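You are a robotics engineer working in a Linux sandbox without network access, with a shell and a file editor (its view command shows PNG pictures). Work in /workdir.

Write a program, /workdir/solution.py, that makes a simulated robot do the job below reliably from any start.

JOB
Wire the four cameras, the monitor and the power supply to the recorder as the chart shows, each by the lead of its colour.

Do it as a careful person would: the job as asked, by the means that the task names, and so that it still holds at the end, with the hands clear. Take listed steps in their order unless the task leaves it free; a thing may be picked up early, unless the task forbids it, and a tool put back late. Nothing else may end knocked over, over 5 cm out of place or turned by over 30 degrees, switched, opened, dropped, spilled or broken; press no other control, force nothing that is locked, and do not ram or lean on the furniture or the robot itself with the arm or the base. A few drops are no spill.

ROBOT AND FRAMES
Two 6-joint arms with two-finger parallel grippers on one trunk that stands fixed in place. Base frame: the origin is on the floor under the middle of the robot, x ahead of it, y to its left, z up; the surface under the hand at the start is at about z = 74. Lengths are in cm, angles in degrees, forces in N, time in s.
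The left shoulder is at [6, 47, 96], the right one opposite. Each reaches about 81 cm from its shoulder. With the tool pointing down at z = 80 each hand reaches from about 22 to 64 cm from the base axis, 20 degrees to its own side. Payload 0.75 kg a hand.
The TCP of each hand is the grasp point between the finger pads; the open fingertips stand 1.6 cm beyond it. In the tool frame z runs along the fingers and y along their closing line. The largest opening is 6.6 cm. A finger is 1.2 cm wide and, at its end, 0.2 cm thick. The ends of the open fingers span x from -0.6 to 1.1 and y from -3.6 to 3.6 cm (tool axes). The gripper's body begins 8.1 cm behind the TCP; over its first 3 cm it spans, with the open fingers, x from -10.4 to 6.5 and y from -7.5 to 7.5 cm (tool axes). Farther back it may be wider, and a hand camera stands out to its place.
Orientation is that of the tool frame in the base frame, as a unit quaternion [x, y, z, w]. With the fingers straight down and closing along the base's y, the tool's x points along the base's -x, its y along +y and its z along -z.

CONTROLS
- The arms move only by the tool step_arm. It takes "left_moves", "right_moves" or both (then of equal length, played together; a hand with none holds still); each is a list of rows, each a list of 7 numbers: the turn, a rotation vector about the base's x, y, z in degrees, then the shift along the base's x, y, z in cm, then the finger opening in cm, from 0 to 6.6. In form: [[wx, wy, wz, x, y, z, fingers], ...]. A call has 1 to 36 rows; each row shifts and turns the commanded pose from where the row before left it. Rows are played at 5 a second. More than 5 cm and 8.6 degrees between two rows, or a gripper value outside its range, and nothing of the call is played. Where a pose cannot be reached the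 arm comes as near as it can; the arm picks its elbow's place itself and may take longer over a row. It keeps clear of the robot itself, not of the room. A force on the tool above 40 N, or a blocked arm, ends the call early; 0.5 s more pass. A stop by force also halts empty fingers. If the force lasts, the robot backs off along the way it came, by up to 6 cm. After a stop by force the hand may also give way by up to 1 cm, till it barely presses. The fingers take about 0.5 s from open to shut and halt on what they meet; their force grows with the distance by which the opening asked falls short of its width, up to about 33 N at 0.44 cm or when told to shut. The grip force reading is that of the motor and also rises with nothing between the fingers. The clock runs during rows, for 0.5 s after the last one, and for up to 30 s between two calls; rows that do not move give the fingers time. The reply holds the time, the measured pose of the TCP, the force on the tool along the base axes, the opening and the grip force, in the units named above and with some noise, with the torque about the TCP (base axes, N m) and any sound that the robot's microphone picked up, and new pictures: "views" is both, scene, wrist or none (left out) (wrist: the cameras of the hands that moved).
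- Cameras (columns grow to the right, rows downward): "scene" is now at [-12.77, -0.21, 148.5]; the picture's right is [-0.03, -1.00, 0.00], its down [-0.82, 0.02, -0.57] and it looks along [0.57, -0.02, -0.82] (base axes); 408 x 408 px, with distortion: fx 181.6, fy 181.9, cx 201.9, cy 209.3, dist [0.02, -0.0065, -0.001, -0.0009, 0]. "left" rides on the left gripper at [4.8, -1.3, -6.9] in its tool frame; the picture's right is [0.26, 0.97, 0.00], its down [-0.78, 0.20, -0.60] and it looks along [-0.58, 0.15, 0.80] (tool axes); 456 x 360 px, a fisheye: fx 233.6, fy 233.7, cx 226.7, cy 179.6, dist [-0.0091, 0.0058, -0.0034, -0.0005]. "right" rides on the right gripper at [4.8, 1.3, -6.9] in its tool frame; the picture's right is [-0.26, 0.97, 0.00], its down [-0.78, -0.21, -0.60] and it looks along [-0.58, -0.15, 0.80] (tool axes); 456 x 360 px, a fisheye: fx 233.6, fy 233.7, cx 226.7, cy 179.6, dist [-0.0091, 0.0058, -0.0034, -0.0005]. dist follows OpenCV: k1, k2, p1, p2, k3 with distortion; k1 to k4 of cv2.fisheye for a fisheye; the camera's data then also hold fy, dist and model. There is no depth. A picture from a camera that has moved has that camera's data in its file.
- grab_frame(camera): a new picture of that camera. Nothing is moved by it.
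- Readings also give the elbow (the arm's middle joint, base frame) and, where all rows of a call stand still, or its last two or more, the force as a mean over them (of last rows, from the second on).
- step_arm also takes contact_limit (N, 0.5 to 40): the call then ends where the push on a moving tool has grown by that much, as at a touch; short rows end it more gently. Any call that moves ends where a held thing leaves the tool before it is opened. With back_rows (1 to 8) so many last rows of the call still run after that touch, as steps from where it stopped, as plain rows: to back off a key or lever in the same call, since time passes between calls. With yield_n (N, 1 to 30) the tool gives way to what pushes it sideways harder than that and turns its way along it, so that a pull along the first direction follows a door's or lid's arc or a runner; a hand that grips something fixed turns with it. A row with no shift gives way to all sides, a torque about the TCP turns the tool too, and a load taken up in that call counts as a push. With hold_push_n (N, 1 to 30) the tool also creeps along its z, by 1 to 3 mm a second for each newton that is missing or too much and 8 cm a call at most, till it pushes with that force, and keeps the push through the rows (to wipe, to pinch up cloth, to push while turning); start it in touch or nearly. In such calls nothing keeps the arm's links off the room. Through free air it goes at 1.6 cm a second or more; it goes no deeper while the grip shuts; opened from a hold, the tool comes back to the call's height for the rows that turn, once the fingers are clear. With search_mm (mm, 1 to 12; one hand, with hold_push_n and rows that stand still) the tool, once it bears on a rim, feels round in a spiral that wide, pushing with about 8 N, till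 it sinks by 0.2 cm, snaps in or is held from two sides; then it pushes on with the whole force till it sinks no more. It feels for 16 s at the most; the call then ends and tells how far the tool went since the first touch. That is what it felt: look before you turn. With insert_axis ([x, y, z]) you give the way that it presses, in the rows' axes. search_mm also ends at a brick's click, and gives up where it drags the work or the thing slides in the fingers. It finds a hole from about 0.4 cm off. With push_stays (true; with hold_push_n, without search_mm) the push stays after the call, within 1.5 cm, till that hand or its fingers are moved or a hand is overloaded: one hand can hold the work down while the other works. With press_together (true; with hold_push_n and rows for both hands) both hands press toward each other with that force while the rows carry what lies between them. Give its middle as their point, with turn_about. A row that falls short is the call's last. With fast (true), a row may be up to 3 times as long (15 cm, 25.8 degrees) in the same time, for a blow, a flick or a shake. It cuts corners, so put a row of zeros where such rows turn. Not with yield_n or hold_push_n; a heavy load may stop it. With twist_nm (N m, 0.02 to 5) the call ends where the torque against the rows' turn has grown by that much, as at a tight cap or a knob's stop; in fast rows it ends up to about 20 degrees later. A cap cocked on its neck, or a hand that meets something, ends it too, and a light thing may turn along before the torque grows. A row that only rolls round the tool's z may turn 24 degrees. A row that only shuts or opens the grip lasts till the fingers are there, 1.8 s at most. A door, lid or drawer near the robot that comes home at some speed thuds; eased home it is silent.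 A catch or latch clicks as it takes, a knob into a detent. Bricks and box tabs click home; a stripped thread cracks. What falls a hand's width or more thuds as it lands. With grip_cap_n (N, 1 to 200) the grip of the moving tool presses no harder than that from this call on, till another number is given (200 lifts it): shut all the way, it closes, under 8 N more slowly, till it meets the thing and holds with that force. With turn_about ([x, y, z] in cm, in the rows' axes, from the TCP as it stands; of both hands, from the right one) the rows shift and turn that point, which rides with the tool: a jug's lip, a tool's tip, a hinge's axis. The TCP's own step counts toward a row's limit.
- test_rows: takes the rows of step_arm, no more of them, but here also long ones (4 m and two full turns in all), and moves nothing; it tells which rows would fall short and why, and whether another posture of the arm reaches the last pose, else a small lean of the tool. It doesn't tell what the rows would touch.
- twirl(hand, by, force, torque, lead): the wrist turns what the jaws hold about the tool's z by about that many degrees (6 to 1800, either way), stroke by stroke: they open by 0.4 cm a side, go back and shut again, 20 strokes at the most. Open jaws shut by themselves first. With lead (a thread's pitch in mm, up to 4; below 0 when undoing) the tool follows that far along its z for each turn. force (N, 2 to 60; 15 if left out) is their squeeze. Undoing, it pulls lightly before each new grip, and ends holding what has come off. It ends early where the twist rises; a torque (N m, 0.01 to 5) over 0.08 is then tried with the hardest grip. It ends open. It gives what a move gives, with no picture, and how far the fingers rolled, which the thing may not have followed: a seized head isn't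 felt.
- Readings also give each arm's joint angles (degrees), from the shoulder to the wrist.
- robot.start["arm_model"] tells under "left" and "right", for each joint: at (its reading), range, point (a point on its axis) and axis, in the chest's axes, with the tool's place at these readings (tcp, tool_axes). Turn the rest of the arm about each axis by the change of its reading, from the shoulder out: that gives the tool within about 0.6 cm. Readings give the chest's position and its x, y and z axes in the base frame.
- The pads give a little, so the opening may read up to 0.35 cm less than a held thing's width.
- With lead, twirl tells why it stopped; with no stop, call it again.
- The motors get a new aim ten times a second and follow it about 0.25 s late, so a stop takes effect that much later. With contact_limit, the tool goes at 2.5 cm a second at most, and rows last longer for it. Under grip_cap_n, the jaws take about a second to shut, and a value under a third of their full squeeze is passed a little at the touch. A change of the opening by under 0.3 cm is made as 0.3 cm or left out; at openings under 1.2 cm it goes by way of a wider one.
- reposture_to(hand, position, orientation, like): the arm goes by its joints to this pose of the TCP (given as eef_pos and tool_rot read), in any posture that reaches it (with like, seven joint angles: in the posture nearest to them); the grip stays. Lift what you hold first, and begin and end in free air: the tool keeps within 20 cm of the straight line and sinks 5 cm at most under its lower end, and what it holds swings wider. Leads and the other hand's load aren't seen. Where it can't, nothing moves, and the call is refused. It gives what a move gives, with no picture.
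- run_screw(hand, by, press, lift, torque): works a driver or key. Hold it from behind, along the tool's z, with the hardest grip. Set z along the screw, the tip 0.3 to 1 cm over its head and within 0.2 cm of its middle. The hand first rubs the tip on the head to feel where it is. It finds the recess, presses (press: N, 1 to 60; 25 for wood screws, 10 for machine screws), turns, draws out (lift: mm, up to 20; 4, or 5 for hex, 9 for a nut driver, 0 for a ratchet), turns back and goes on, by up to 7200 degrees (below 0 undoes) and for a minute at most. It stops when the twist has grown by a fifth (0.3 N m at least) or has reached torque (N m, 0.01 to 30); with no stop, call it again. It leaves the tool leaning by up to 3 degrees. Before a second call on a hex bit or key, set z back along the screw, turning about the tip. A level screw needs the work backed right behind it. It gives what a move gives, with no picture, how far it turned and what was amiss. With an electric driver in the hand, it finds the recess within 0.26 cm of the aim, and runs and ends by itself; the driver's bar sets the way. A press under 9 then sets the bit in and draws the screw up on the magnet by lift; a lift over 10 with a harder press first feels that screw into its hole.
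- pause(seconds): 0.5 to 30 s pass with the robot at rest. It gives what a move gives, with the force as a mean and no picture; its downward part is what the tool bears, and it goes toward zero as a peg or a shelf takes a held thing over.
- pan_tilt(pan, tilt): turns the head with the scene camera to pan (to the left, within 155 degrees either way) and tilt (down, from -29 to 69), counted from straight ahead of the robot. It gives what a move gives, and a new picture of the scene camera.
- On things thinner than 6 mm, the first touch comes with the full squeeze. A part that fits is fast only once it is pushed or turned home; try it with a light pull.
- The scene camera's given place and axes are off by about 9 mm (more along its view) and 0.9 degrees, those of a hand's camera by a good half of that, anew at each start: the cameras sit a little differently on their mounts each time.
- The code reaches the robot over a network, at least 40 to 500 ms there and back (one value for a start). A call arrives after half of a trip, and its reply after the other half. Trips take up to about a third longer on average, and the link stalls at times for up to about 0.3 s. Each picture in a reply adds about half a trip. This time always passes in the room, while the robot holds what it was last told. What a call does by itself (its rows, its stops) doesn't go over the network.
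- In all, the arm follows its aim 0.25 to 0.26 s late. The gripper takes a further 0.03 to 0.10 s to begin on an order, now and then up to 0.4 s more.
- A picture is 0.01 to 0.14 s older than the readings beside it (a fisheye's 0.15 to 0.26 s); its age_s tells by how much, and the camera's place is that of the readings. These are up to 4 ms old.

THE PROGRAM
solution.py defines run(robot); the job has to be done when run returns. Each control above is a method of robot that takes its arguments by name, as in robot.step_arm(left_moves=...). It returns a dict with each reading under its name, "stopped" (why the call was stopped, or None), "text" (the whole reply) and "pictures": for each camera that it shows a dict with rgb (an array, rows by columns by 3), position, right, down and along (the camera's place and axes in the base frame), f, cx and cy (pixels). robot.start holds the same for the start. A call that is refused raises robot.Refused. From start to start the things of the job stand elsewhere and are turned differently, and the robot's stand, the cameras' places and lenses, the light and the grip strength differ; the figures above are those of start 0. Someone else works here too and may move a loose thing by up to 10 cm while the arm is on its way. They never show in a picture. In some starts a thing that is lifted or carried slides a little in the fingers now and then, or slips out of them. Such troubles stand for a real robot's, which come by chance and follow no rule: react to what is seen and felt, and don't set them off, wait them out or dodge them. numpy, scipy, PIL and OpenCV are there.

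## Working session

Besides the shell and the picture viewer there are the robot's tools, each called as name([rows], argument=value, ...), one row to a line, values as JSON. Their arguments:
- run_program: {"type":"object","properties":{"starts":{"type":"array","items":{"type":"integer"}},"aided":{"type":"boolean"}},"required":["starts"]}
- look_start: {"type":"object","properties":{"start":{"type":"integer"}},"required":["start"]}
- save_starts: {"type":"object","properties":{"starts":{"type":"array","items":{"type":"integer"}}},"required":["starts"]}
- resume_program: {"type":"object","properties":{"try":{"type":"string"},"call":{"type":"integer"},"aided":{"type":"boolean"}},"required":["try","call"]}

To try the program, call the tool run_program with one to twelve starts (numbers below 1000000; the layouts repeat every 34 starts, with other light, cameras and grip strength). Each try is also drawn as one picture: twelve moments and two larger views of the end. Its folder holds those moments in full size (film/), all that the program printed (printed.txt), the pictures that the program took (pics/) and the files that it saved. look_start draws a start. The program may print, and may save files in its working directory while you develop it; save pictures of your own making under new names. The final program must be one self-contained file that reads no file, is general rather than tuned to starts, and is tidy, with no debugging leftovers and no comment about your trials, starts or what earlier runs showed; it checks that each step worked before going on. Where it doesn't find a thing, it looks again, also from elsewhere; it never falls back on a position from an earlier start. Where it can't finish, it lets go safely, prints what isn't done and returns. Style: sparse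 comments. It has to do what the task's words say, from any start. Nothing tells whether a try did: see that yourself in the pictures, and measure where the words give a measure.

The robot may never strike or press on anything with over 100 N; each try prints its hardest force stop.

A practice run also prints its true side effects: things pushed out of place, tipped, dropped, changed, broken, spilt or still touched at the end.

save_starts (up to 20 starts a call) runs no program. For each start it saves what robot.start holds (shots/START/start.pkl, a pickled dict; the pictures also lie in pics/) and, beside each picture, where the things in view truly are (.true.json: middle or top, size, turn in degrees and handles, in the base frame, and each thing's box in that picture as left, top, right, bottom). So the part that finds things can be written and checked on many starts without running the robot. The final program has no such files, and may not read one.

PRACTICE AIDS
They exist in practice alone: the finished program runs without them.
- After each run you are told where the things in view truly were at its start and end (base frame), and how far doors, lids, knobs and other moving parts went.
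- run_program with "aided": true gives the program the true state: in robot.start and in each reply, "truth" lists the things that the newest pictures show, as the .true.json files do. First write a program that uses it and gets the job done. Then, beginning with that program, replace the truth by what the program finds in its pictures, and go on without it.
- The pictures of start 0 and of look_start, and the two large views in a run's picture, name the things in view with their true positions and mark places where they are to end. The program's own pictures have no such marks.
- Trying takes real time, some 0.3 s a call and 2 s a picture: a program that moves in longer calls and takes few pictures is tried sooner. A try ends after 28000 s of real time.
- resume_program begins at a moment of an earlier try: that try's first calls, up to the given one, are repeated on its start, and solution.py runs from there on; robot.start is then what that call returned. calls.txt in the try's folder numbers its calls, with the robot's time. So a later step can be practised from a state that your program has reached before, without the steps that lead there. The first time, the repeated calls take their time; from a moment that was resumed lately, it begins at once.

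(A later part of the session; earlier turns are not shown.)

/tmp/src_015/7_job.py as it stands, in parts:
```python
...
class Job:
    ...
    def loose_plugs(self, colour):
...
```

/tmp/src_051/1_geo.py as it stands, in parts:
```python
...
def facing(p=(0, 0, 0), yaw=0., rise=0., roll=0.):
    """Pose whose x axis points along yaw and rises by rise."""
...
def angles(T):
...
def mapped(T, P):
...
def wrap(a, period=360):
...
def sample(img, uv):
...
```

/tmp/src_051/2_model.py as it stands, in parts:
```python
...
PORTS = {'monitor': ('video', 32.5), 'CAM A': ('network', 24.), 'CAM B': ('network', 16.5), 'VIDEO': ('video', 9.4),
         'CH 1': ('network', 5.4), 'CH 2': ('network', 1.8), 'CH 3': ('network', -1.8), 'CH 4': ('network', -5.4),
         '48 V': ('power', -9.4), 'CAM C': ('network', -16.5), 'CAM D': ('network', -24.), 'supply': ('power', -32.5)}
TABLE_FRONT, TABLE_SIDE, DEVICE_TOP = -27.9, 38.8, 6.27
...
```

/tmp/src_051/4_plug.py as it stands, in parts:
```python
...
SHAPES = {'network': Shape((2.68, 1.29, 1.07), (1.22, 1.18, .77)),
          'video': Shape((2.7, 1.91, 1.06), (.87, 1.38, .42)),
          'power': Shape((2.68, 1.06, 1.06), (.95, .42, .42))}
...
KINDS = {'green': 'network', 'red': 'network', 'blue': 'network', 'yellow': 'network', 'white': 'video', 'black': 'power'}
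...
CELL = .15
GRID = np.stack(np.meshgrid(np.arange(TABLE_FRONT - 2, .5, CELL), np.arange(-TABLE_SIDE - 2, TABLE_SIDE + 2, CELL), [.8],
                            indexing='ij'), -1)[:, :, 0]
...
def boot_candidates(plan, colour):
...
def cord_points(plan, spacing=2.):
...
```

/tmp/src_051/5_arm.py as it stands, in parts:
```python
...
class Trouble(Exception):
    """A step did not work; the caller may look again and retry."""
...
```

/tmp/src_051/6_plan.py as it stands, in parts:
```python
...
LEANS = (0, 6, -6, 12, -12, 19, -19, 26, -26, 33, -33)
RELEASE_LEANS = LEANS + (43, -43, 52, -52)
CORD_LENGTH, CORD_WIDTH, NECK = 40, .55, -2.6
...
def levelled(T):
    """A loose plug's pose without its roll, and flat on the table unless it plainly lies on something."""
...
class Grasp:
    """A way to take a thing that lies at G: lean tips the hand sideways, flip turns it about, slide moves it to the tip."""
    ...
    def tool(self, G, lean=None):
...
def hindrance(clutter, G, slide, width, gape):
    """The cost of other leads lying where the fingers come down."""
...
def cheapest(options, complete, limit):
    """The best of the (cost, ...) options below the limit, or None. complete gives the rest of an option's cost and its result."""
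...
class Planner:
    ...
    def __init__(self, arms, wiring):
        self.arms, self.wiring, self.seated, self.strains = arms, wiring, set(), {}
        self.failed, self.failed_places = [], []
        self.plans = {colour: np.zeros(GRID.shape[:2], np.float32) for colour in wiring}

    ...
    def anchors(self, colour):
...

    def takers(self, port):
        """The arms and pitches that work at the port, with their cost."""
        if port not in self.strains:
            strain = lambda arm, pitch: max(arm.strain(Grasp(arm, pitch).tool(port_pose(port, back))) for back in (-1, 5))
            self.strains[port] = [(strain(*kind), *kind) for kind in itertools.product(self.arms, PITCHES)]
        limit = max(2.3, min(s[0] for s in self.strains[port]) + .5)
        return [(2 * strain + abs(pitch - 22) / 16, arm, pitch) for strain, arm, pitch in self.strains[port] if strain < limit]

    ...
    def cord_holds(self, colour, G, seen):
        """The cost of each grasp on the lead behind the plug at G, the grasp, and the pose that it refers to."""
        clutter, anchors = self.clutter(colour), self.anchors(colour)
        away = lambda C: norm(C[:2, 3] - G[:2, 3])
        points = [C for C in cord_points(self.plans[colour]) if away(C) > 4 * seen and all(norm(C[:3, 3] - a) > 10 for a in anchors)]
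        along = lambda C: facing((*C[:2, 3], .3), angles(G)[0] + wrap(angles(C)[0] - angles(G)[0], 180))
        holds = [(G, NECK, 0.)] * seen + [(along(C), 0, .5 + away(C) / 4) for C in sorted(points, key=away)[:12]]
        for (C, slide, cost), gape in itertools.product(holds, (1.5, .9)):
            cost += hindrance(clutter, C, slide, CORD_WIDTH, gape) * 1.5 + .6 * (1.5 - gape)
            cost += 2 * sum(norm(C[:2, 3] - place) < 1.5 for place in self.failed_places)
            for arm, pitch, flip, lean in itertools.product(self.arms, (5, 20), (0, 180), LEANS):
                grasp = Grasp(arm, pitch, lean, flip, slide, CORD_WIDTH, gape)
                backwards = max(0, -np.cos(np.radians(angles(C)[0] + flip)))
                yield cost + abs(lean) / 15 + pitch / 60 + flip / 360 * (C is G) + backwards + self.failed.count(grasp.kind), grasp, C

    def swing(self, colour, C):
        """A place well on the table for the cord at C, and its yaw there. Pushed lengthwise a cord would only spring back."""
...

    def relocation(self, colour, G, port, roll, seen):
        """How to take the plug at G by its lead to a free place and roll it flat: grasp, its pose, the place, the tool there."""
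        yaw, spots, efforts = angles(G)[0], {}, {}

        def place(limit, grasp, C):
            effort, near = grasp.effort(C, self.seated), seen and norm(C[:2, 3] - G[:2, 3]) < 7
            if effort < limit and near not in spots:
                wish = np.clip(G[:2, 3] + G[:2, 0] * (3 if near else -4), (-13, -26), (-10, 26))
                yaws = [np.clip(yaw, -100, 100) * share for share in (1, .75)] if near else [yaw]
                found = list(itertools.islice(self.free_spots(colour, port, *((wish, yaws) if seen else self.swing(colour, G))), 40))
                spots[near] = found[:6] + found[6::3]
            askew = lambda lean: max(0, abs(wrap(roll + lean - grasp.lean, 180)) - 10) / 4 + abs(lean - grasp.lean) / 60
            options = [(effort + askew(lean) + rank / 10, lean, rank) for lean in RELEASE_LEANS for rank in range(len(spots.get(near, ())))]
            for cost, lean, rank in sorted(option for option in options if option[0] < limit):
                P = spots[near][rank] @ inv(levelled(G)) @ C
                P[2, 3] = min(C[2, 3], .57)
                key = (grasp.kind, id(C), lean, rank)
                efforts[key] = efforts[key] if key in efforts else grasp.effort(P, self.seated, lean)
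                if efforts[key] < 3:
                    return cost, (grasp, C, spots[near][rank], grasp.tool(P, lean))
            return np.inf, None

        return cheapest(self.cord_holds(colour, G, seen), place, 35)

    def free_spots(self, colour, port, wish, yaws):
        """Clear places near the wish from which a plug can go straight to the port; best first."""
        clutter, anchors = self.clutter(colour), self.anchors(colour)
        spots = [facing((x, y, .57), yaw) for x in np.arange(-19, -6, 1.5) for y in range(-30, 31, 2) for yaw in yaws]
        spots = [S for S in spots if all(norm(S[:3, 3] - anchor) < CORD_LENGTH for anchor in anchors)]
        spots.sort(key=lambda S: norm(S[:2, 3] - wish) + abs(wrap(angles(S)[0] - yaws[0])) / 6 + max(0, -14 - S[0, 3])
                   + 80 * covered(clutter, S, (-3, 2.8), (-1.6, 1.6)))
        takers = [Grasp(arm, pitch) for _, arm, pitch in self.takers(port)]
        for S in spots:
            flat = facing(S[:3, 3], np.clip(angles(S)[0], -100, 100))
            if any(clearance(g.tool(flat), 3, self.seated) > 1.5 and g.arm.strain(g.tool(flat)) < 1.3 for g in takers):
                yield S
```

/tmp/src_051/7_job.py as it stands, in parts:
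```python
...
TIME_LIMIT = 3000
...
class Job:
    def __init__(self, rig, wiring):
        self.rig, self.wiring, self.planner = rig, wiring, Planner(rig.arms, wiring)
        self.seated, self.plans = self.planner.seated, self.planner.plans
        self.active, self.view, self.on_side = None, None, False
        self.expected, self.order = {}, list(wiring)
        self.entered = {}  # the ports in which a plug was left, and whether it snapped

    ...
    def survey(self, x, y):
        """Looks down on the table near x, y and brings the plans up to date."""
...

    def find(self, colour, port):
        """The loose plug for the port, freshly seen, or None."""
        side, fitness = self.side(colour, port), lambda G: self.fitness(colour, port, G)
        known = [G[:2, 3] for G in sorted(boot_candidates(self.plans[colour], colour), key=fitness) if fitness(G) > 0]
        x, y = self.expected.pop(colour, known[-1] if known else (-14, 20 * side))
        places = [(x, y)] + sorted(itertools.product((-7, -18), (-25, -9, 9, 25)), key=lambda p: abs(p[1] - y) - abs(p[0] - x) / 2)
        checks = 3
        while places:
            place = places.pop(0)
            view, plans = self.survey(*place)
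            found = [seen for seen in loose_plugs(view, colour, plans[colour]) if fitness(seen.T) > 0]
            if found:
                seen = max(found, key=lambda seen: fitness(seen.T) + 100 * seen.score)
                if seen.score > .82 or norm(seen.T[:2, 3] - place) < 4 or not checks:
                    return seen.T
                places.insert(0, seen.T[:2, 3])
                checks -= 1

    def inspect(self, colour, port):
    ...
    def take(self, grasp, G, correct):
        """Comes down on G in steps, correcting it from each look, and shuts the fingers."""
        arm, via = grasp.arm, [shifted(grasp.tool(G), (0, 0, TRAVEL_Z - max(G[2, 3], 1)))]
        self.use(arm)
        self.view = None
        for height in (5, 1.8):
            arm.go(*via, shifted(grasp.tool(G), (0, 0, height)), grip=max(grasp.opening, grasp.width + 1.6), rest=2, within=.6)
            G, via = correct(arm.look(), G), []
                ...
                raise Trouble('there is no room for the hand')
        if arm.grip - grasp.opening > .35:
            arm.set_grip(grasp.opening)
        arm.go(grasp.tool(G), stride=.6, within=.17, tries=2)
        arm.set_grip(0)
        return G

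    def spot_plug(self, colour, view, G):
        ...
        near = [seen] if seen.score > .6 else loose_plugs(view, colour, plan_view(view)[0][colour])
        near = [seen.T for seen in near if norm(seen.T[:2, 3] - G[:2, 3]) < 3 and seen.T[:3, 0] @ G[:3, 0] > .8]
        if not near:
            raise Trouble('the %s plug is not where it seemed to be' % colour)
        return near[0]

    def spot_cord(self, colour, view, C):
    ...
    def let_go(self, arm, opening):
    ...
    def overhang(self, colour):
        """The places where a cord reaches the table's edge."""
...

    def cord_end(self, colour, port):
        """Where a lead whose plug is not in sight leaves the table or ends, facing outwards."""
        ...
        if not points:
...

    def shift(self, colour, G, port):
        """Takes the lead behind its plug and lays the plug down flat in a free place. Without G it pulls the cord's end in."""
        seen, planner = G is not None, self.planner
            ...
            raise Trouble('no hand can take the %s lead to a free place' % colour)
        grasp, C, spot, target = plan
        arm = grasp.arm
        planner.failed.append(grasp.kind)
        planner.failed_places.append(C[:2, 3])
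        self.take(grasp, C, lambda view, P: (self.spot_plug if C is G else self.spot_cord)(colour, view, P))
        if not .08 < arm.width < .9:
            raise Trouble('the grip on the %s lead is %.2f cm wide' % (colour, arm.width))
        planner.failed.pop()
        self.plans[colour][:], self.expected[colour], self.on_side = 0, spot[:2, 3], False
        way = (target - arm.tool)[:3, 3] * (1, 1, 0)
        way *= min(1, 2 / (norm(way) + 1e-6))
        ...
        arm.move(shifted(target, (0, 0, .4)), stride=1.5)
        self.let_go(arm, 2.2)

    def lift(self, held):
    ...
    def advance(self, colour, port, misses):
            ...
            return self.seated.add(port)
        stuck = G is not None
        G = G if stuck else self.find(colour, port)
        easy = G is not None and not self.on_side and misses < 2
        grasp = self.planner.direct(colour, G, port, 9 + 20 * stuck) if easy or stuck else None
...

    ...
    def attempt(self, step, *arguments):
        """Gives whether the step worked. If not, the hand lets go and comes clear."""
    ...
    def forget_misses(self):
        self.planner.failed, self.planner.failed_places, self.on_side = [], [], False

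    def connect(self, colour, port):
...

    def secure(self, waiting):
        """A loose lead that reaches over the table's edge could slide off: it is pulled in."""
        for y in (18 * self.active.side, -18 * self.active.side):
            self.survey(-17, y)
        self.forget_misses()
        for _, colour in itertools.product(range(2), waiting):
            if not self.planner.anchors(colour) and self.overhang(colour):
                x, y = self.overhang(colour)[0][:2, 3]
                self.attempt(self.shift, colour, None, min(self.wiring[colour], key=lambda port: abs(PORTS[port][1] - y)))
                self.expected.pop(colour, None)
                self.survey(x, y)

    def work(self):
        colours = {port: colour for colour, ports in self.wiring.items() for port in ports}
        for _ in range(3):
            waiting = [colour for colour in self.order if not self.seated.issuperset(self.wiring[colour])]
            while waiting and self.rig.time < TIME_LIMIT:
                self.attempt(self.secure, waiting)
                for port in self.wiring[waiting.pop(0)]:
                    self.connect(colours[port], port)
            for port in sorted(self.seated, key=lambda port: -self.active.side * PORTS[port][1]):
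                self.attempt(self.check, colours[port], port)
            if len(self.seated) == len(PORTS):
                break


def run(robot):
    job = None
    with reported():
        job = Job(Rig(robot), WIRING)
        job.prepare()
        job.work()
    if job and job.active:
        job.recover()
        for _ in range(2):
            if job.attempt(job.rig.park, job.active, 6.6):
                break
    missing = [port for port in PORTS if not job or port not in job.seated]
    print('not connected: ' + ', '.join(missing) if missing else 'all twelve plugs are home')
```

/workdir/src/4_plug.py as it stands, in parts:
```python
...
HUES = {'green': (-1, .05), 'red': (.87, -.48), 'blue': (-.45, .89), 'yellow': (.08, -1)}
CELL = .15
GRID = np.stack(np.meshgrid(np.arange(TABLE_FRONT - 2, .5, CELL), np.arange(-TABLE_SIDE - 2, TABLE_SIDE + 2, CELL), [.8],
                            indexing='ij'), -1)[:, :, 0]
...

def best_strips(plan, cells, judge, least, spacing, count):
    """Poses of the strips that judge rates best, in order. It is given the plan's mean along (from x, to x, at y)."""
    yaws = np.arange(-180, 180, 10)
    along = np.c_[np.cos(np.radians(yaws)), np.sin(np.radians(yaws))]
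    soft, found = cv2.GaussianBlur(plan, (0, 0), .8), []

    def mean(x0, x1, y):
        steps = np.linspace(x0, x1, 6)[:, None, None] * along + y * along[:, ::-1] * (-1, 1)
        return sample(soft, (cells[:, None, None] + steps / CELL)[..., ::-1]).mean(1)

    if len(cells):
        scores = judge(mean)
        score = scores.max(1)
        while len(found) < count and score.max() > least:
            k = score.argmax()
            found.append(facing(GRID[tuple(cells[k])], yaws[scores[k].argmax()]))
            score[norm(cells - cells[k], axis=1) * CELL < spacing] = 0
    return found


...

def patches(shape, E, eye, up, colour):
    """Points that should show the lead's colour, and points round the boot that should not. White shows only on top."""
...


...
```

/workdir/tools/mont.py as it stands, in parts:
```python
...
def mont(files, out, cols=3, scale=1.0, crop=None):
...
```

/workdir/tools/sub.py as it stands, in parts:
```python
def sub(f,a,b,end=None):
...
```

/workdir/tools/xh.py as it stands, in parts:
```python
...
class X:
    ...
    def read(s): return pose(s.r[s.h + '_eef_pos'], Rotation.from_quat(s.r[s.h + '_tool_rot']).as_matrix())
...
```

View /workdir/v/a.png

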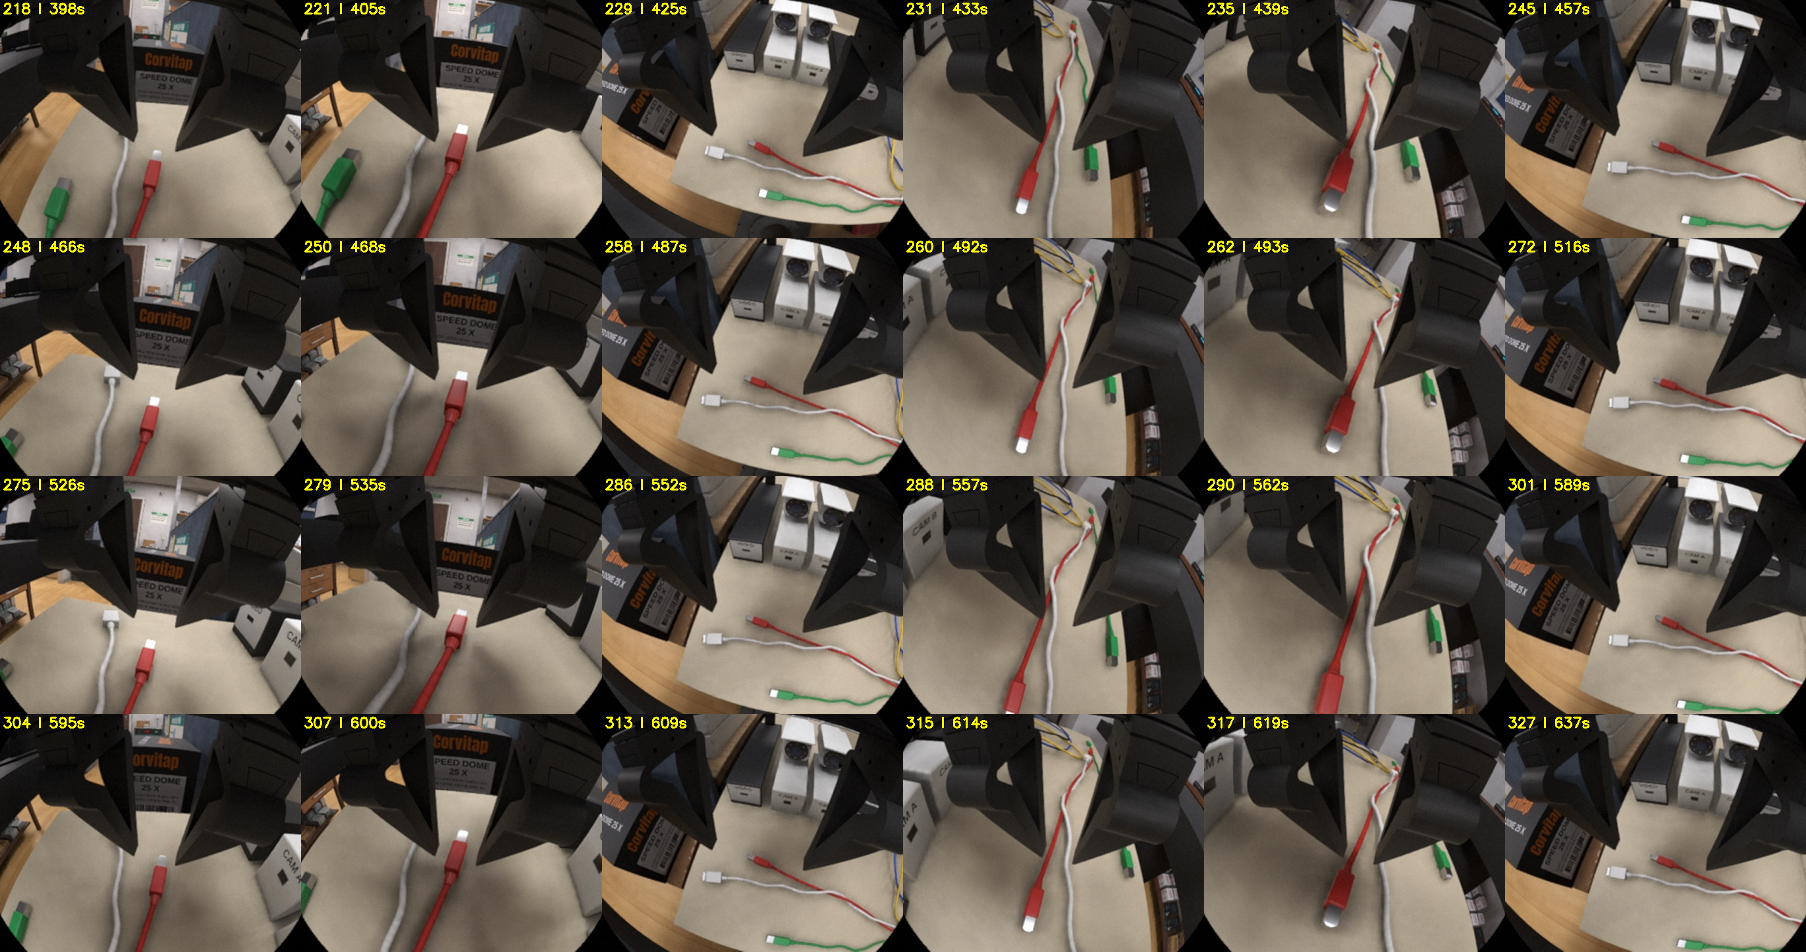

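```bash
cd /workdir && python3 /tmp/p3.py 051_start140 green 545 770 | grep -v "\[\]" | cut -c1-170; cp v/a.png v/b.png; python3 /tmp/p3.py 051_start113 green 561 640 | cut -c1-170; python3 - <<'EOF'
import sys; sys.path.insert(0,'tools'); from mont import mont
mont(['v/b.png','v/a.png'],'v/c.png',1)
EOF
```

```text
553 left [-23.  24.  27.] 114 cord 2 ['cand [-23.2   1.6] -50 -> [-23.2   1.6   0.5] [-44.   4.   3.] sc 0.89 m 0.83 f 0.96 s 0.00 sh 1.00']
569 right [-23.   7.  26.] 192 cord 2 ['cand [-20.9   7.2] -20 -> [-20.9   7.2   0.8] [-18.  -2.   6.] sc 0.90 m 0.81 f 1.00 s 0.00 sh 1.00']
583 left [-23.  25.  26.] 112 cord 2 ['cand [-22.9   3.1] -59 -> [-23.    5.1   2.6] [-55.   3. -85.] sc 0.92 m 0.89 f 0.99 s 0.00 sh 1.00', 'cand [-24.5   5.8] 140 -> [-
599 right [-23.   9.  25.] 190 cord 2 ['cand [-22.1   9. ] -29 -> [-22.2   9.1   1.5] [-30.   1.   8.] sc 0.98 m 0.96 f 1.00 s 0.00 sh 1.00']
602 left [-18.  25.  25.] 77 cord 0 ['cand [-22.    8.5] -59 -> [-21.8  10.3   2.8] [-40.  -4. -55.] sc 0.84 m 0.82 f 1.00 s 0.00 sh 0.81']
627 right [-23.  -3.  25.] 152 cord 2 ['cand [-21.5  12.4] 0 -> [-21.5  12.6   0.6] [1. 3. 1.] sc 0.94 m 0.96 f 0.92 s 0.00 sh 1.00']
651 left [-24.  16.  27.] 109 cord 1 ['cand [-23.6  15.4] 29 -> [-23.6  15.5   0.5] [34.  0.  6.] sc 0.95 m 0.90 f 1.00 s 0.00 sh 1.00']
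658 left [-24.  13.  25.] 124 cord 1 ['cand [-23.6  15.4] 29 -> [-23.6  15.5   0.5] [38. -0. -0.] sc 0.94 m 0.89 f 0.99 s 0.00 sh 1.00']
660 left [-24.  13.  26.] 125 cord 1 ['cand [-23.6  15.4] 29 -> [-23.6  15.5   0.7] [37. -0.  2.] sc 0.96 m 0.93 f 1.00 s 0.00 sh 1.00']
662 left [-24.  14.  25.] 114 cord 1 ['cand [-23.6  15.4] 29 -> [-23.6  15.4   1. ] [36. -1. 78.] sc 0.99 m 1.00 f 1.00 s 0.00 sh 1.00']
669 left [-24.  14.  27.] 123 cord 1 ['cand [-23.6  15.4] 29 -> [-23.6  15.5   0.5] [38.  0. -1.] sc 0.93 m 0.89 f 0.99 s 0.01 sh 1.00']
681 left [-24.  14.  26.] 124 cord 1 ['cand [-23.6  15.4] 29 -> [-23.6  15.5   0.8] [ 36.   3. -73.] sc 0.98 m 0.98 f 1.00 s 0.01 sh 1.00']
693 left [-23.  14.  26.] 122 cord 1 ['cand [-23.5  15. ] 20 -> [-23.5  15.    1.4] [ 26.   5. -73.] sc 0.98 m 0.98 f 1.00 s 0.00 sh 1.00']
702 left [-23.  14.  26.] 121 cord 1 ['cand [-23.5  15. ] 20 -> [-23.4  15.1   0.5] [26. -1. -3.] sc 0.92 m 0.85 f 1.00 s 0.00 sh 1.00']
709 left [-24.  13.  26.] 125 cord 1 ['cand [-23.5  15. ] 20 -> [-23.4  15.1   0.6] [28. -2. -2.] sc 0.94 m 0.89 f 1.00 s 0.00 sh 1.00']
724 left [-18.  17.  26.] 80 cord 2 ['cand [-21.1  18.1] 9 -> [-21.   18.2   0.5] [ 9. -8. 81.] sc 0.99 m 1.00 f 1.00 s 0.00 sh 1.00']
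735 left [-24.  17.  26.] 104 cord 2 ['cand [-20.9  18.1] 9 -> [-21.   18.1   1.4] [  8.  -2. -78.] sc 0.96 m 0.93 f 1.00 s 0.00 sh 1.00']
748 left [-18.  17.  26.] 80 cord 1 ['cand [-20.9  17.5] 0 -> [-20.9  17.6   0.8] [2. 2. 4.] sc 0.89 m 0.80 f 1.00 s 0.01 sh 1.00']
750 left [-24.  24.  25.] 97 cord 2 ['cand [-20.8  17.7] 0 -> [-20.8  17.6   0.5] [ 0. -2. -2.] sc 0.97 m 0.94 f 1.00 s 0.00 sh 1.00']
754 left [-24.   8.  26.] 149 cord 2 ['cand [-20.8  17.7] 0 -> [-21.   17.5   1.4] [ 3. -2. 24.] sc 0.98 m 0.98 f 1.00 s 0.00 sh 1.00']
756 left [-14.  13.  26.] 65 cord 0 ['cand [-20.9  17.5] 0 -> [-21.   17.7   0.5] [  5.  -6. -70.] sc 0.94 m 0.90 f 1.00 s 0.00 sh 1.00']
760 right [-23.  -8.  25.] 122 cord 0 ['cand [-20.3  17.4] 29 -> [-20.7  17.6   0.7] [ 19.  -2. -11.] sc 0.74 m 0.68 f 0.85 s 0.00 sh 0.66']
563 left [-14.  24.  25.] 50 cord 0 []
566 right [-24.  -8.  24.] 114 cord 1 ['cand [-23.8  -2.1] -40 -> [-23.7  -2.    0.3] [-39.   3.  -0.] sc 0.95 m 0.91 f 1.00 s 0.00 sh 1.00']
569 left [-24.  24.  25.] 90 cord 0 []
572 right [-14. -24.  24.] 34 cord 0 []
574 right [-23. -24.  24.] 56 cord 0 ['cand [-23.8  -2.4] 119 -> [-24.1  -3.9   2.9] [123.  -4.  15.] sc 0.71 m 0.67 f 0.81 s 0.01 sh 0.44']
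587 right [-23.   8.  26.] 169 cord 0 ['cand [-26.5   8.4] 29 -> [-26.3   8.6   0.7] [ 29.   6. -40.] sc 0.92 m 0.87 f 1.00 s 0.00 sh 1.00']
595 left [-23.   6.  26.] 150 cord 0 ['cand [-26.3   8.5] 29 -> [-26.3   8.5   1.3] [31.  4. 59.] sc 0.90 m 0.85 f 0.98 s 0.00 sh 1.00']
604 right [-21. -19.  24.] 52 cord 0 []
606 right [-13. -24.  24.] 37 cord 0 []
608 right [-23. -24.  24.] 57 cord 0 []
610 right [-14.  -8.  24.] 72 cord 0 []
612 right [-23.  -8.  24.] 109 cord 0 ['cand [-26.2   9.3] 59 -> [-26.2   8.6   1.4] [ 51.  -6. -67.] sc 0.91 m 0.85 f 1.00 s 0.00 sh 1.00']
615 right [-14.  -0.  24.] 105 cord 0 []
617 right [-23.   5.  23.] 150 cord 0 ['cand [-26.3   8.5] 40 -> [-26.3   8.6   0.7] [ 33.   3. -11.] sc 0.89 m 0.82 f 1.00 s 0.01 sh 1.00']
620 left [-14.  24.  24.] 51 cord 0 []
622 left [-23.  24.  24.] 93 cord 0 ['cand [-26.3   8.1] -169 -> [-26.7   8.    0.7] [  8.   7. -43.] sc 0.87 m 0.82 f 0.95 s 0.00 sh 1.00']
625 right [-21. -19.  24.] 50 cord 0 []
627 right [-14. -24.  24.] 41 cord 0 []
629 right [-23. -24.  24.] 57 cord 0 []
631 right [-14.  -8.  24.] 64 cord 0 []
633 right [-23.  -8.  24.] 113 cord 0 ['cand [-26.2   9.3] 59 -> [-26.1   8.4   1.7] [ 51.  -5. -65.] sc 0.91 m 0.85 f 1.00 s 0.00 sh 1.00']
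635 right [-14.  -0.  24.] 102 cord 0 []
637 right [-23.   5.  23.] 144 cord 0 ['cand [-26.3   8.5] 40 -> [-26.2   8.6   1.4] [ 33.   4. -44.] sc 0.88 m 0.81 f 0.99 s 0.01 sh 1.00']
640 left [-14.  24.  25.] 53 cord 0 []
```

View /workdir/v/c.png

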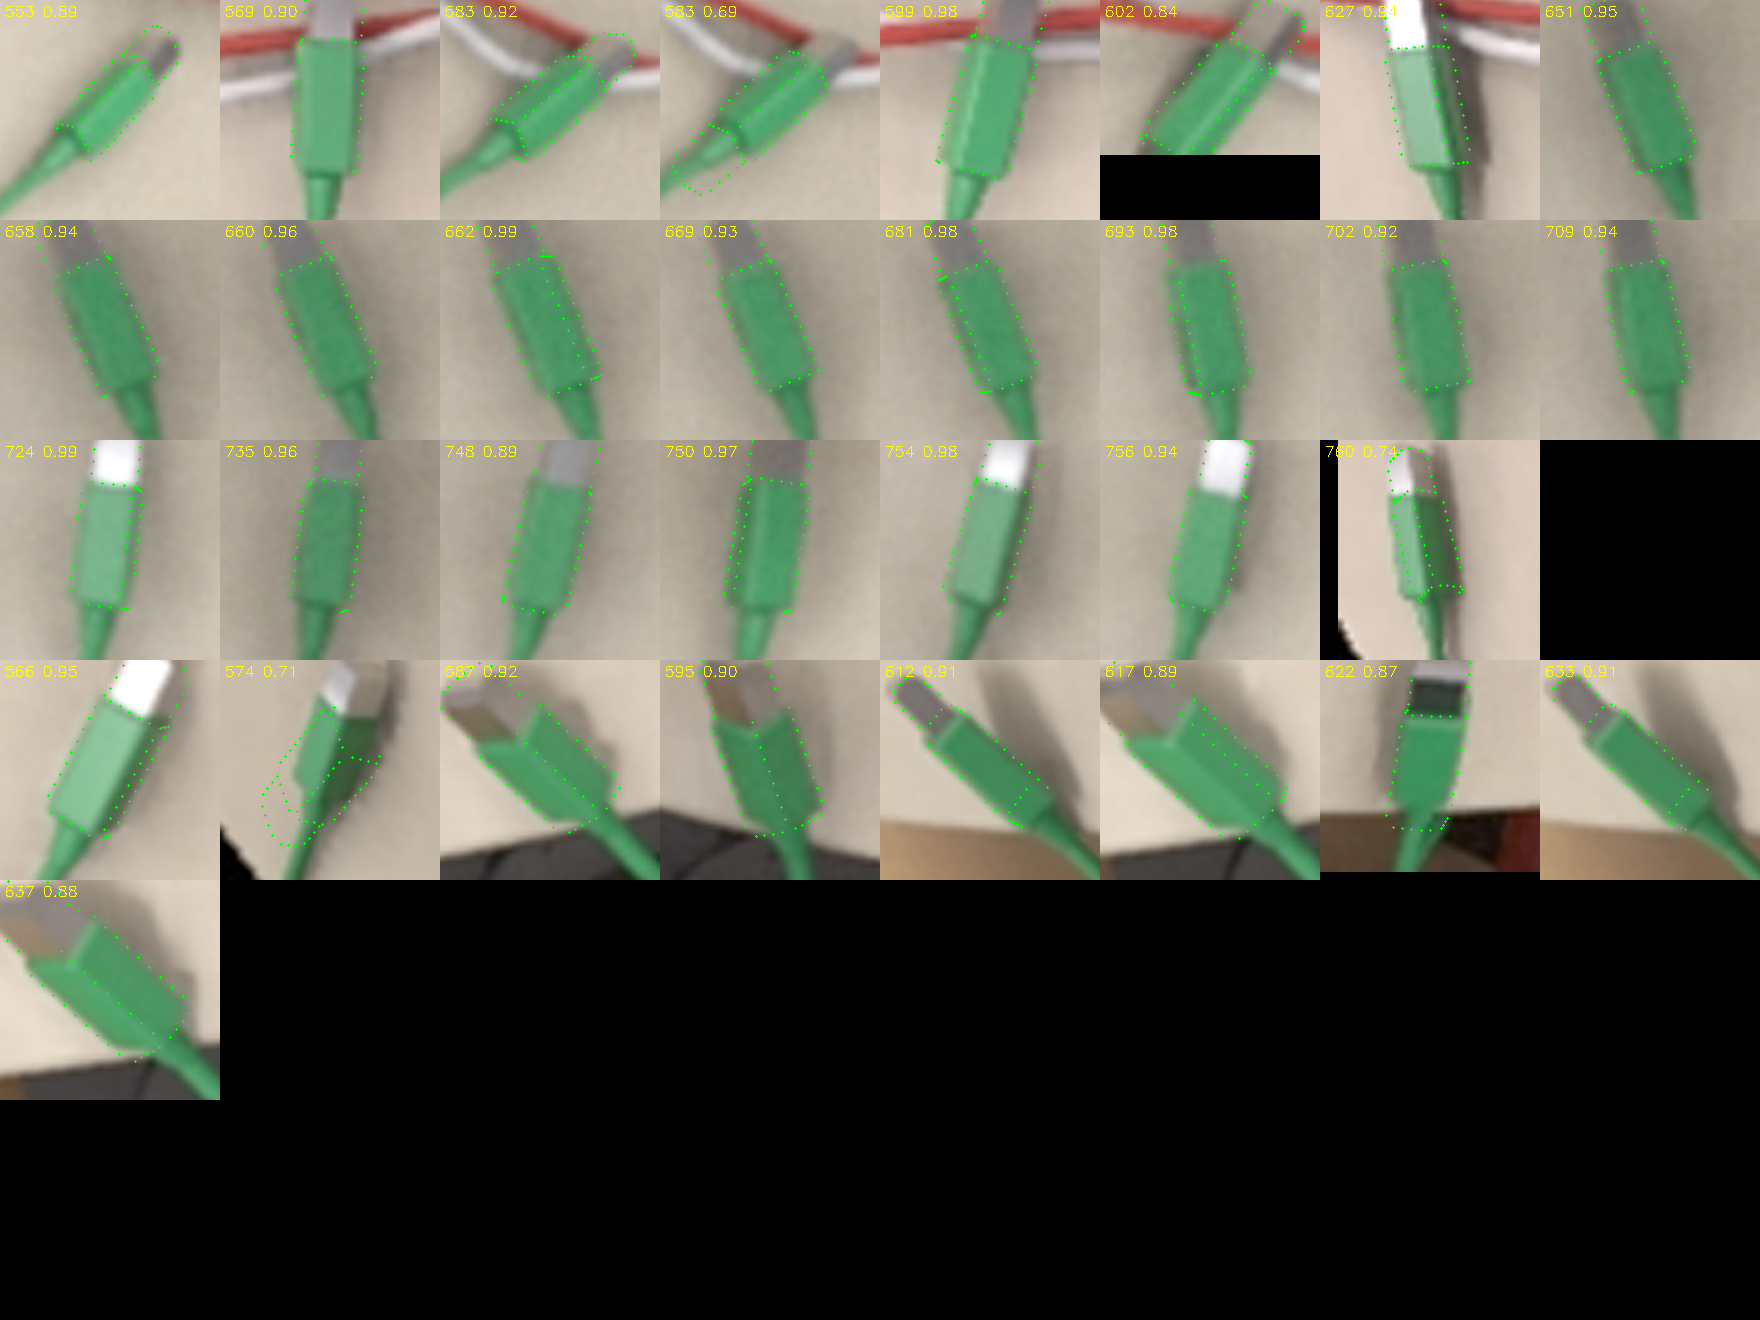

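```bash
cd /workdir && cat > /tmp/ed.py <<'EOF'
exec(open('tools/sub.py').read())
sub(4, '''def patches(shape''', '''def overlaid(under, over):
    """How plainly the cord in one plan is interrupted by the lead in the other, which then lies on top."""
    def judge(mean):
        return np.max([np.minimum(mean(a, b, 0), mean(-b, -a, 0)) for a, b in ((.7, 2), (1.6, 3.2))], 0) - mean(-.2, .2, 0)

    cells = np.argwhere((cv2.blur(over, (3, 3)) > .7) & (cv2.blur(under, (25, 25)) > .02))
    return strip_scores(under, cells, judge).max(initial=0)


def patches(shape''')
sub(4, '''def best_strips(plan, cells, judge, least, spacing, count):
    """Poses of the strips that judge rates best, in order. It is given the plan's mean along (from x, to x, at y)."""
    yaws = np.arange(-180, 180, 10)
    along = np.c_[np.cos(np.radians(yaws)), np.sin(np.radians(yaws))]
    soft, found = cv2.GaussianBlur(plan, (0, 0), .8), []

    def mean(x0, x1, y):
        steps = np.linspace(x0, x1, 6)[:, None, None] * along + y * along[:, ::-1] * (-1, 1)
        return sample(soft, (cells[:, None, None] + steps / CELL)[..., ::-1]).mean(1)

    if len(cells):
        scores = judge(mean)
        score = scores.max(1)
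        while len(found) < count and score.max() > least:
            k = score.argmax()
            found.append(facing(GRID[tuple(cells[k])], yaws[scores[k].argmax()]))
            score[norm(cells - cells[k], axis=1) * CELL < spacing] = 0
    return found
''', '''def strip_scores(plan, cells, judge):
    """How judge rates a strip at each cell and yaw. It is given the plan's mean along (from x, to x, at y)."""
    along, soft = np.c_[np.cos(np.radians(YAWS)), np.sin(np.radians(YAWS))], cv2.GaussianBlur(plan, (0, 0), .8)

    def mean(x0, x1, y):
        steps = np.linspace(x0, x1, 6)[:, None, None] * along + y * along[:, ::-1] * (-1, 1)
        return sample(soft, (cells[:, None, None] + steps / CELL)[..., ::-1]).mean(1)

    return judge(mean) if len(cells) else np.zeros((0, len(YAWS)))


def best_strips(plan, cells, judge, least, spacing, count):
    """Poses of the strips that judge rates best, in order."""
    scores, found = strip_scores(plan, cells, judge), []
    score = scores.max(1)
    while len(found) < count and score.max(initial=0) > least:
        k = score.argmax()
        found.append(facing(GRID[tuple(cells[k])], YAWS[scores[k].argmax()]))
        score[norm(cells - cells[k], axis=1) * CELL < spacing] = 0
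    return found
''')
sub(4, "CELL = .15\n", "CELL, YAWS = .15, np.arange(-180, 180, 10)\n")

sub(6, "self.failed, self.failed_places = [], []", "self.failed, self.failed_places, self.rolls = [], [], []")
sub(6, '''    def takers(self, port):''', '''    def hangs(self, colour):
        """Whether a lead is loose and shows too little of its cord to be lying on the table."""
        return not self.anchors(colour) and len(cord_points(self.plans[colour])) < 10

    def upset(self, colour, G, other):
        """The risk that lifting the plug at G drags another lead near the table's front along: it lies on top or against the plug."""
        plan = self.plans[other] * (GRID[..., 0] < -12)
        on_top = overlaid(self.plans[colour], plan)
        against = 0 if G is None else hindrance(plan, G, 0, SHAPES[KINDS[colour]].boot[1], 1.3) / 6
        return on_top * (on_top > .52) + 2 * against * (against > .3)

    def takers(self, port):''')
sub(6, '''        """The cost of each grasp on the lead behind the plug at G, the grasp, and the pose that it refers to."""''',
 '''        """The cost of each grasp on the plug at G or on the cord behind it, the grasp, and the pose that it refers to."""''')
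sub(6, '''        holds = [(G, NECK, 0.)] * seen + [(along(C), 0, .5 + away(C) / 4) for C in sorted(points, key=away)[:12]]
        for (C, slide, cost), gape in itertools.product(holds, (1.5, .9)):
            cost += hindrance(clutter, C, slide, CORD_WIDTH, gape) * 1.5 + .6 * (1.5 - gape)
            cost += 2 * sum(norm(C[:2, 3] - place) < 1.5 for place in self.failed_places)
            for arm, pitch, flip, lean in itertools.product(self.arms, (5, 20), (0, 180), LEANS):
                grasp = Grasp(arm, pitch, lean, flip, slide, CORD_WIDTH, gape)
''', '''        holds = [(G, NECK, CORD_WIDTH, 0.), (G, 0, SHAPES[KINDS[colour]].boot[1], 3.)] * seen
        holds += [(along(C), 0, CORD_WIDTH, .5 + away(C) / 4) for C in sorted(points, key=away)[:12]]
        for (C, slide, width, cost), gape in itertools.product(holds, (1.5, .9)):
            cost += hindrance(clutter, C, slide, width, gape) * 1.5 + .6 * (1.5 - gape)
            cost += 2 * sum(norm(mapped(C, (slide, 0, 0))[:2] - place) < 1.5 for place in self.failed_places)
            cost += 12 * (slide < 0 and mapped(C, (slide, 0, 0))[0] < TABLE_FRONT + 1.2)
            for arm, pitch, flip, lean in itertools.product(self.arms, (5, 20), (0, 180), LEANS if width == CORD_WIDTH else (0,)):
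                grasp = Grasp(arm, pitch, lean, flip, slide, width, gape)
''')
s = open('src/6_plan.py').read()
a = s.index('    def relocation('); b = s.index('    def free_spots(')
s = s[:a] + '''    def destinations(self, colour, G, port, seen, near):
        """Places for the plug or the cord's end at G, best first; near tells whether the grip is close to a plug."""
        yaw = angles(G)[0]
        if not seen:
            wishes = [self.swing(colour, G)]
        elif self.hangs(colour) and mapped(G, (-15, 0, 0))[0] < TABLE_FRONT:
            # It is drawn far along the table, or the part that still hangs would pull it back.
            sides = (-1, 1) if G[1, 3] > 0 else (1, -1)
            wishes = [((-11, G[1, 3] + 26 * side), [new]) for side in sides for new in (60 * side, yaw)]
        else:
            wish = np.clip(G[:2, 3] + G[:2, 0] * (3 if near else -4), (-13, -26), (-10, 26))
            wishes = [(wish, [np.clip(yaw, -100, 100) * share for share in (1, .75)] if near else [yaw])]
        lists = [list(itertools.islice(self.free_spots(colour, port, *wish), 40)) for wish in wishes]
        return [S for found in lists for S in (found[:6] + found[6::3])[::len(wishes)]]

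    def relocation(self, colour, G, port, roll, seen):
        """How to take the plug at G to a free place and roll it flat: grasp, its pose, the place, the lean and the tool there."""
        spots, efforts = {}, {}

        def place(limit, grasp, C):
            effort, near = grasp.effort(C, self.seated), seen and norm(C[:2, 3] - G[:2, 3]) < 7
            if effort < limit and near not in spots:
                spots[near] = self.destinations(colour, G, port, seen, near)
            askew = lambda turn: max(0, abs(wrap(roll + turn, 180)) - 10) / 4 + abs(turn) / 60 + 5 * self.rolls.count(np.sign(turn))
            ranks = range(len(spots.get(near, ())))
            options = [(effort + askew(lean - grasp.lean) + rank / 10, lean, rank) for lean in RELEASE_LEANS for rank in ranks]
            for cost, lean, rank in sorted(option for option in options if option[0] < limit):
                P = spots[near][rank] @ inv(levelled(G)) @ C
                P[2, 3] = min(C[2, 3], .57)
                key = (grasp.kind, grasp.width, id(C), lean, rank)
                efforts[key] = efforts[key] if key in efforts else grasp.effort(P, self.seated, lean)
                if efforts[key] < 3:
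                    return cost, (grasp, C, spots[near][rank], lean, grasp.tool(P, lean))
            return np.inf, None

        return cheapest(self.cord_holds(colour, G, seen), place, 35)

''' + s[b:]
open('src/6_plan.py', 'w').write(s)

sub(7, "self.active, self.view, self.on_side = None, None, False", "self.active, self.view, self.sighted, self.on_side = None, None, None, False")
sub(7, '''        """The loose plug for the port, freshly seen, or None."""
        side, fitness = self.side(colour, port), lambda G: self.fitness(colour, port, G)
        known = [G[:2, 3] for G in sorted(boot_candidates(self.plans[colour], colour), key=fitness) if fitness(G) > 0]
        x, y = self.expected.pop(colour, known[-1] if known else (-14, 20 * side))
''', '''        """The loose plug for the port, freshly seen, or None; and the port. Of a lead that hangs off the table either end will do."""
        known, fitness = self.likeliest(colour, port), lambda G: self.fitness(colour, port, G)
        x, y = self.expected.pop(colour, (-14, 20 * self.side(colour, port)) if known is None else known[:2, 3])
''')
sub(7, '''        checks = 3
        while places:
            place = places.pop(0)
            view, plans = self.survey(*place)
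            found = [seen for seen in loose_plugs(view, colour, plans[colour]) if fitness(seen.T) > 0]
            if found:
                seen = max(found, key=lambda seen: fitness(seen.T) + 100 * seen.score)
                if seen.score > .82 or norm(seen.T[:2, 3] - place) < 4 or not checks:
                    return seen.T
                places.insert(0, seen.T[:2, 3])
                checks -= 1
''', '''        checks, others = 3, []
        while places:
            place = places.pop(0)
            view, plans = self.survey(*place)
            plugs = loose_plugs(view, colour, plans[colour])
            found = [seen for seen in plugs if fitness(seen.T) > 0]
            others += [seen for seen in plugs if fitness(seen.T) <= 0 and seen.score > .8]
            if found:
                seen = max(found, key=lambda seen: fitness(seen.T) + 100 * seen.score)
                if seen.score > .82 or norm(seen.T[:2, 3] - place) < 4 or not checks:
                    return seen.T, port
                places.insert(0, seen.T[:2, 3])
                checks -= 1
        if others and (self.planner.hangs(colour) or self.endangered(colour)):
            return max(others, key=lambda seen: seen.score).T, next(p for p in self.wiring[colour] if p != port)
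        return None, port
''')
sub(7, '''    def find(self, colour, port):''', '''    def likeliest(self, colour, port):
        """Where the plans show the plug for the port, or None."""
        fitness = lambda G: self.fitness(colour, port, G)
        return max((G for G in boot_candidates(self.plans[colour], colour) if fitness(G) > 0), key=fitness, default=None)

    def find(self, colour, port):''')
sub(7, '''        if arm.grip - grasp.opening > .35:
''', '''        self.sighted = None
        if arm.grip - grasp.opening > .35:
''')
sub(7, '''        near = [seen.T for seen in near if norm(seen.T[:2, 3] - G[:2, 3]) < 3 and seen.T[:3, 0] @ G[:3, 0] > .8]
        if not near:
            raise Trouble('the %s plug is not where it seemed to be' % colour)
        return near[0]
''', '''        self.sighted = next((seen.T for seen in near if norm(seen.T[:2, 3] - G[:2, 3]) < 3 and seen.T[:3, 0] @ G[:3, 0] > .8), None)
        if self.sighted is None:
            raise Trouble('the %s plug is not where it seemed to be' % colour)
        return self.sighted
''')
sub(7, '''    def cord_end(self''', '''    def endangered(self, colour):
        return not self.planner.anchors(colour) and bool(self.overhang(colour))

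    def cord_end(self''')
sub(7, '''        """Takes the lead behind its plug and lays the plug down flat in a free place. Without G it pulls the cord's end in."""''',
 '''        """Takes the lead at or behind its plug and lays the plug down flat in a free place. Without G it pulls the cord's end in."""''')
sub(7, '''        grasp, C, spot, target = plan
        arm = grasp.arm
        planner.failed.append(grasp.kind)
        planner.failed_places.append(C[:2, 3])
''', '''        grasp, C, spot, lean, target = plan
        arm = grasp.arm
        planner.failed.append(grasp.kind)
        planner.failed_places.append(mapped(C, (grasp.slide, 0, 0))[:2])
''')
sub(7, '''        if not .08 < arm.width < .9:
''', '''        if not .08 < arm.width < grasp.width + .35:
''')
sub(7, '''        planner.failed.pop()
''', '''        planner.failed.pop()
        planner.rolls += [np.sign(lean - grasp.lean)] * self.on_side
''')
sub(7, "        self.let_go(arm, 2.2)\n", "        self.let_go(arm, grasp.width + 1.65)\n")
sub(7, '''        stuck = G is not None
        G = G if stuck else self.find(colour, port)
''', '''        stuck, close, self.sighted = G is not None, self.sighted, None
        if not stuck:
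            G, port = (close, port) if close is not None and self.fitness(colour, port, close) > 0 else self.find(colour, port)
''')
sub(7, '''        self.planner.failed, self.planner.failed_places, self.on_side = [], [], False
''', '''        self.planner.failed, self.planner.failed_places, self.planner.rolls = [], [], []
        self.sighted, self.on_side = None, False
''')
s = open('src/7_job.py').read()
a = s.index('    def secure('); b = s.index('            for port in sorted(self.seated, key')
s = s[:a] + '''    def secure(self, waiting):
        """A loose lead that reaches over the table's edge could slide off: it gets its turn next, and is pulled in if mostly on top."""
        for y in (18 * self.active.side, -18 * self.active.side):
            self.survey(-17, y)
        self.forget_misses()
        for _, colour in itertools.product(range(2), list(waiting)):
            if self.endangered(colour):
                self.order.sort(key=lambda c: c != colour)
                if not self.planner.hangs(colour):
                    x, y = self.overhang(colour)[0][:2, 3]
                    self.attempt(self.shift, colour, None, min(self.wiring[colour], key=lambda port: abs(PORTS[port][1] - y)))
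                    self.expected.pop(colour, None)
                    self.survey(x, y)

    def choose(self, waiting):
        """The next lead in the order, unless lifting it could drag a loose one off the table."""
        colours = [colour for colour in self.order if colour in waiting]
        loose, risks = [colour for colour in colours if not self.planner.anchors(colour)], {}
        for colour in colours:
            G = self.likeliest(colour, waiting[colour][0])
            risks[colour] = {other: self.planner.upset(colour, G, other) for other in loose if other != colour}
        chosen = min(colours, key=lambda c: (sum(risks[c].values()), c != colours[0], -risks[colours[0]].get(c, 0)))
        self.order.sort(key=lambda c: c != chosen)
        return chosen

    def work(self):
        colours = {port: colour for colour, ports in self.wiring.items() for port in ports}
        for _ in range(3):
            tried = set()
            while self.rig.time < TIME_LIMIT and len(tried | self.seated) < len(PORTS):
                waiting = {}
                for port in colours:
                    if port not in tried | self.seated:
                        waiting.setdefault(colours[port], []).append(port)
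                self.attempt(self.secure, waiting)
                colour = self.choose(waiting)
                tried.add(waiting[colour][0])
                self.connect(colour, waiting[colour][0])
''' + s[b:]
open('src/7_job.py', 'w').write(s)
EOF
python3 /tmp/ed.py && diff /tmp/src_051/7_job.py src/7_job.py | grep -c '^[<>]' && awk 'length > 140' src/*.py | cut -c1-60
```

```text
94
```

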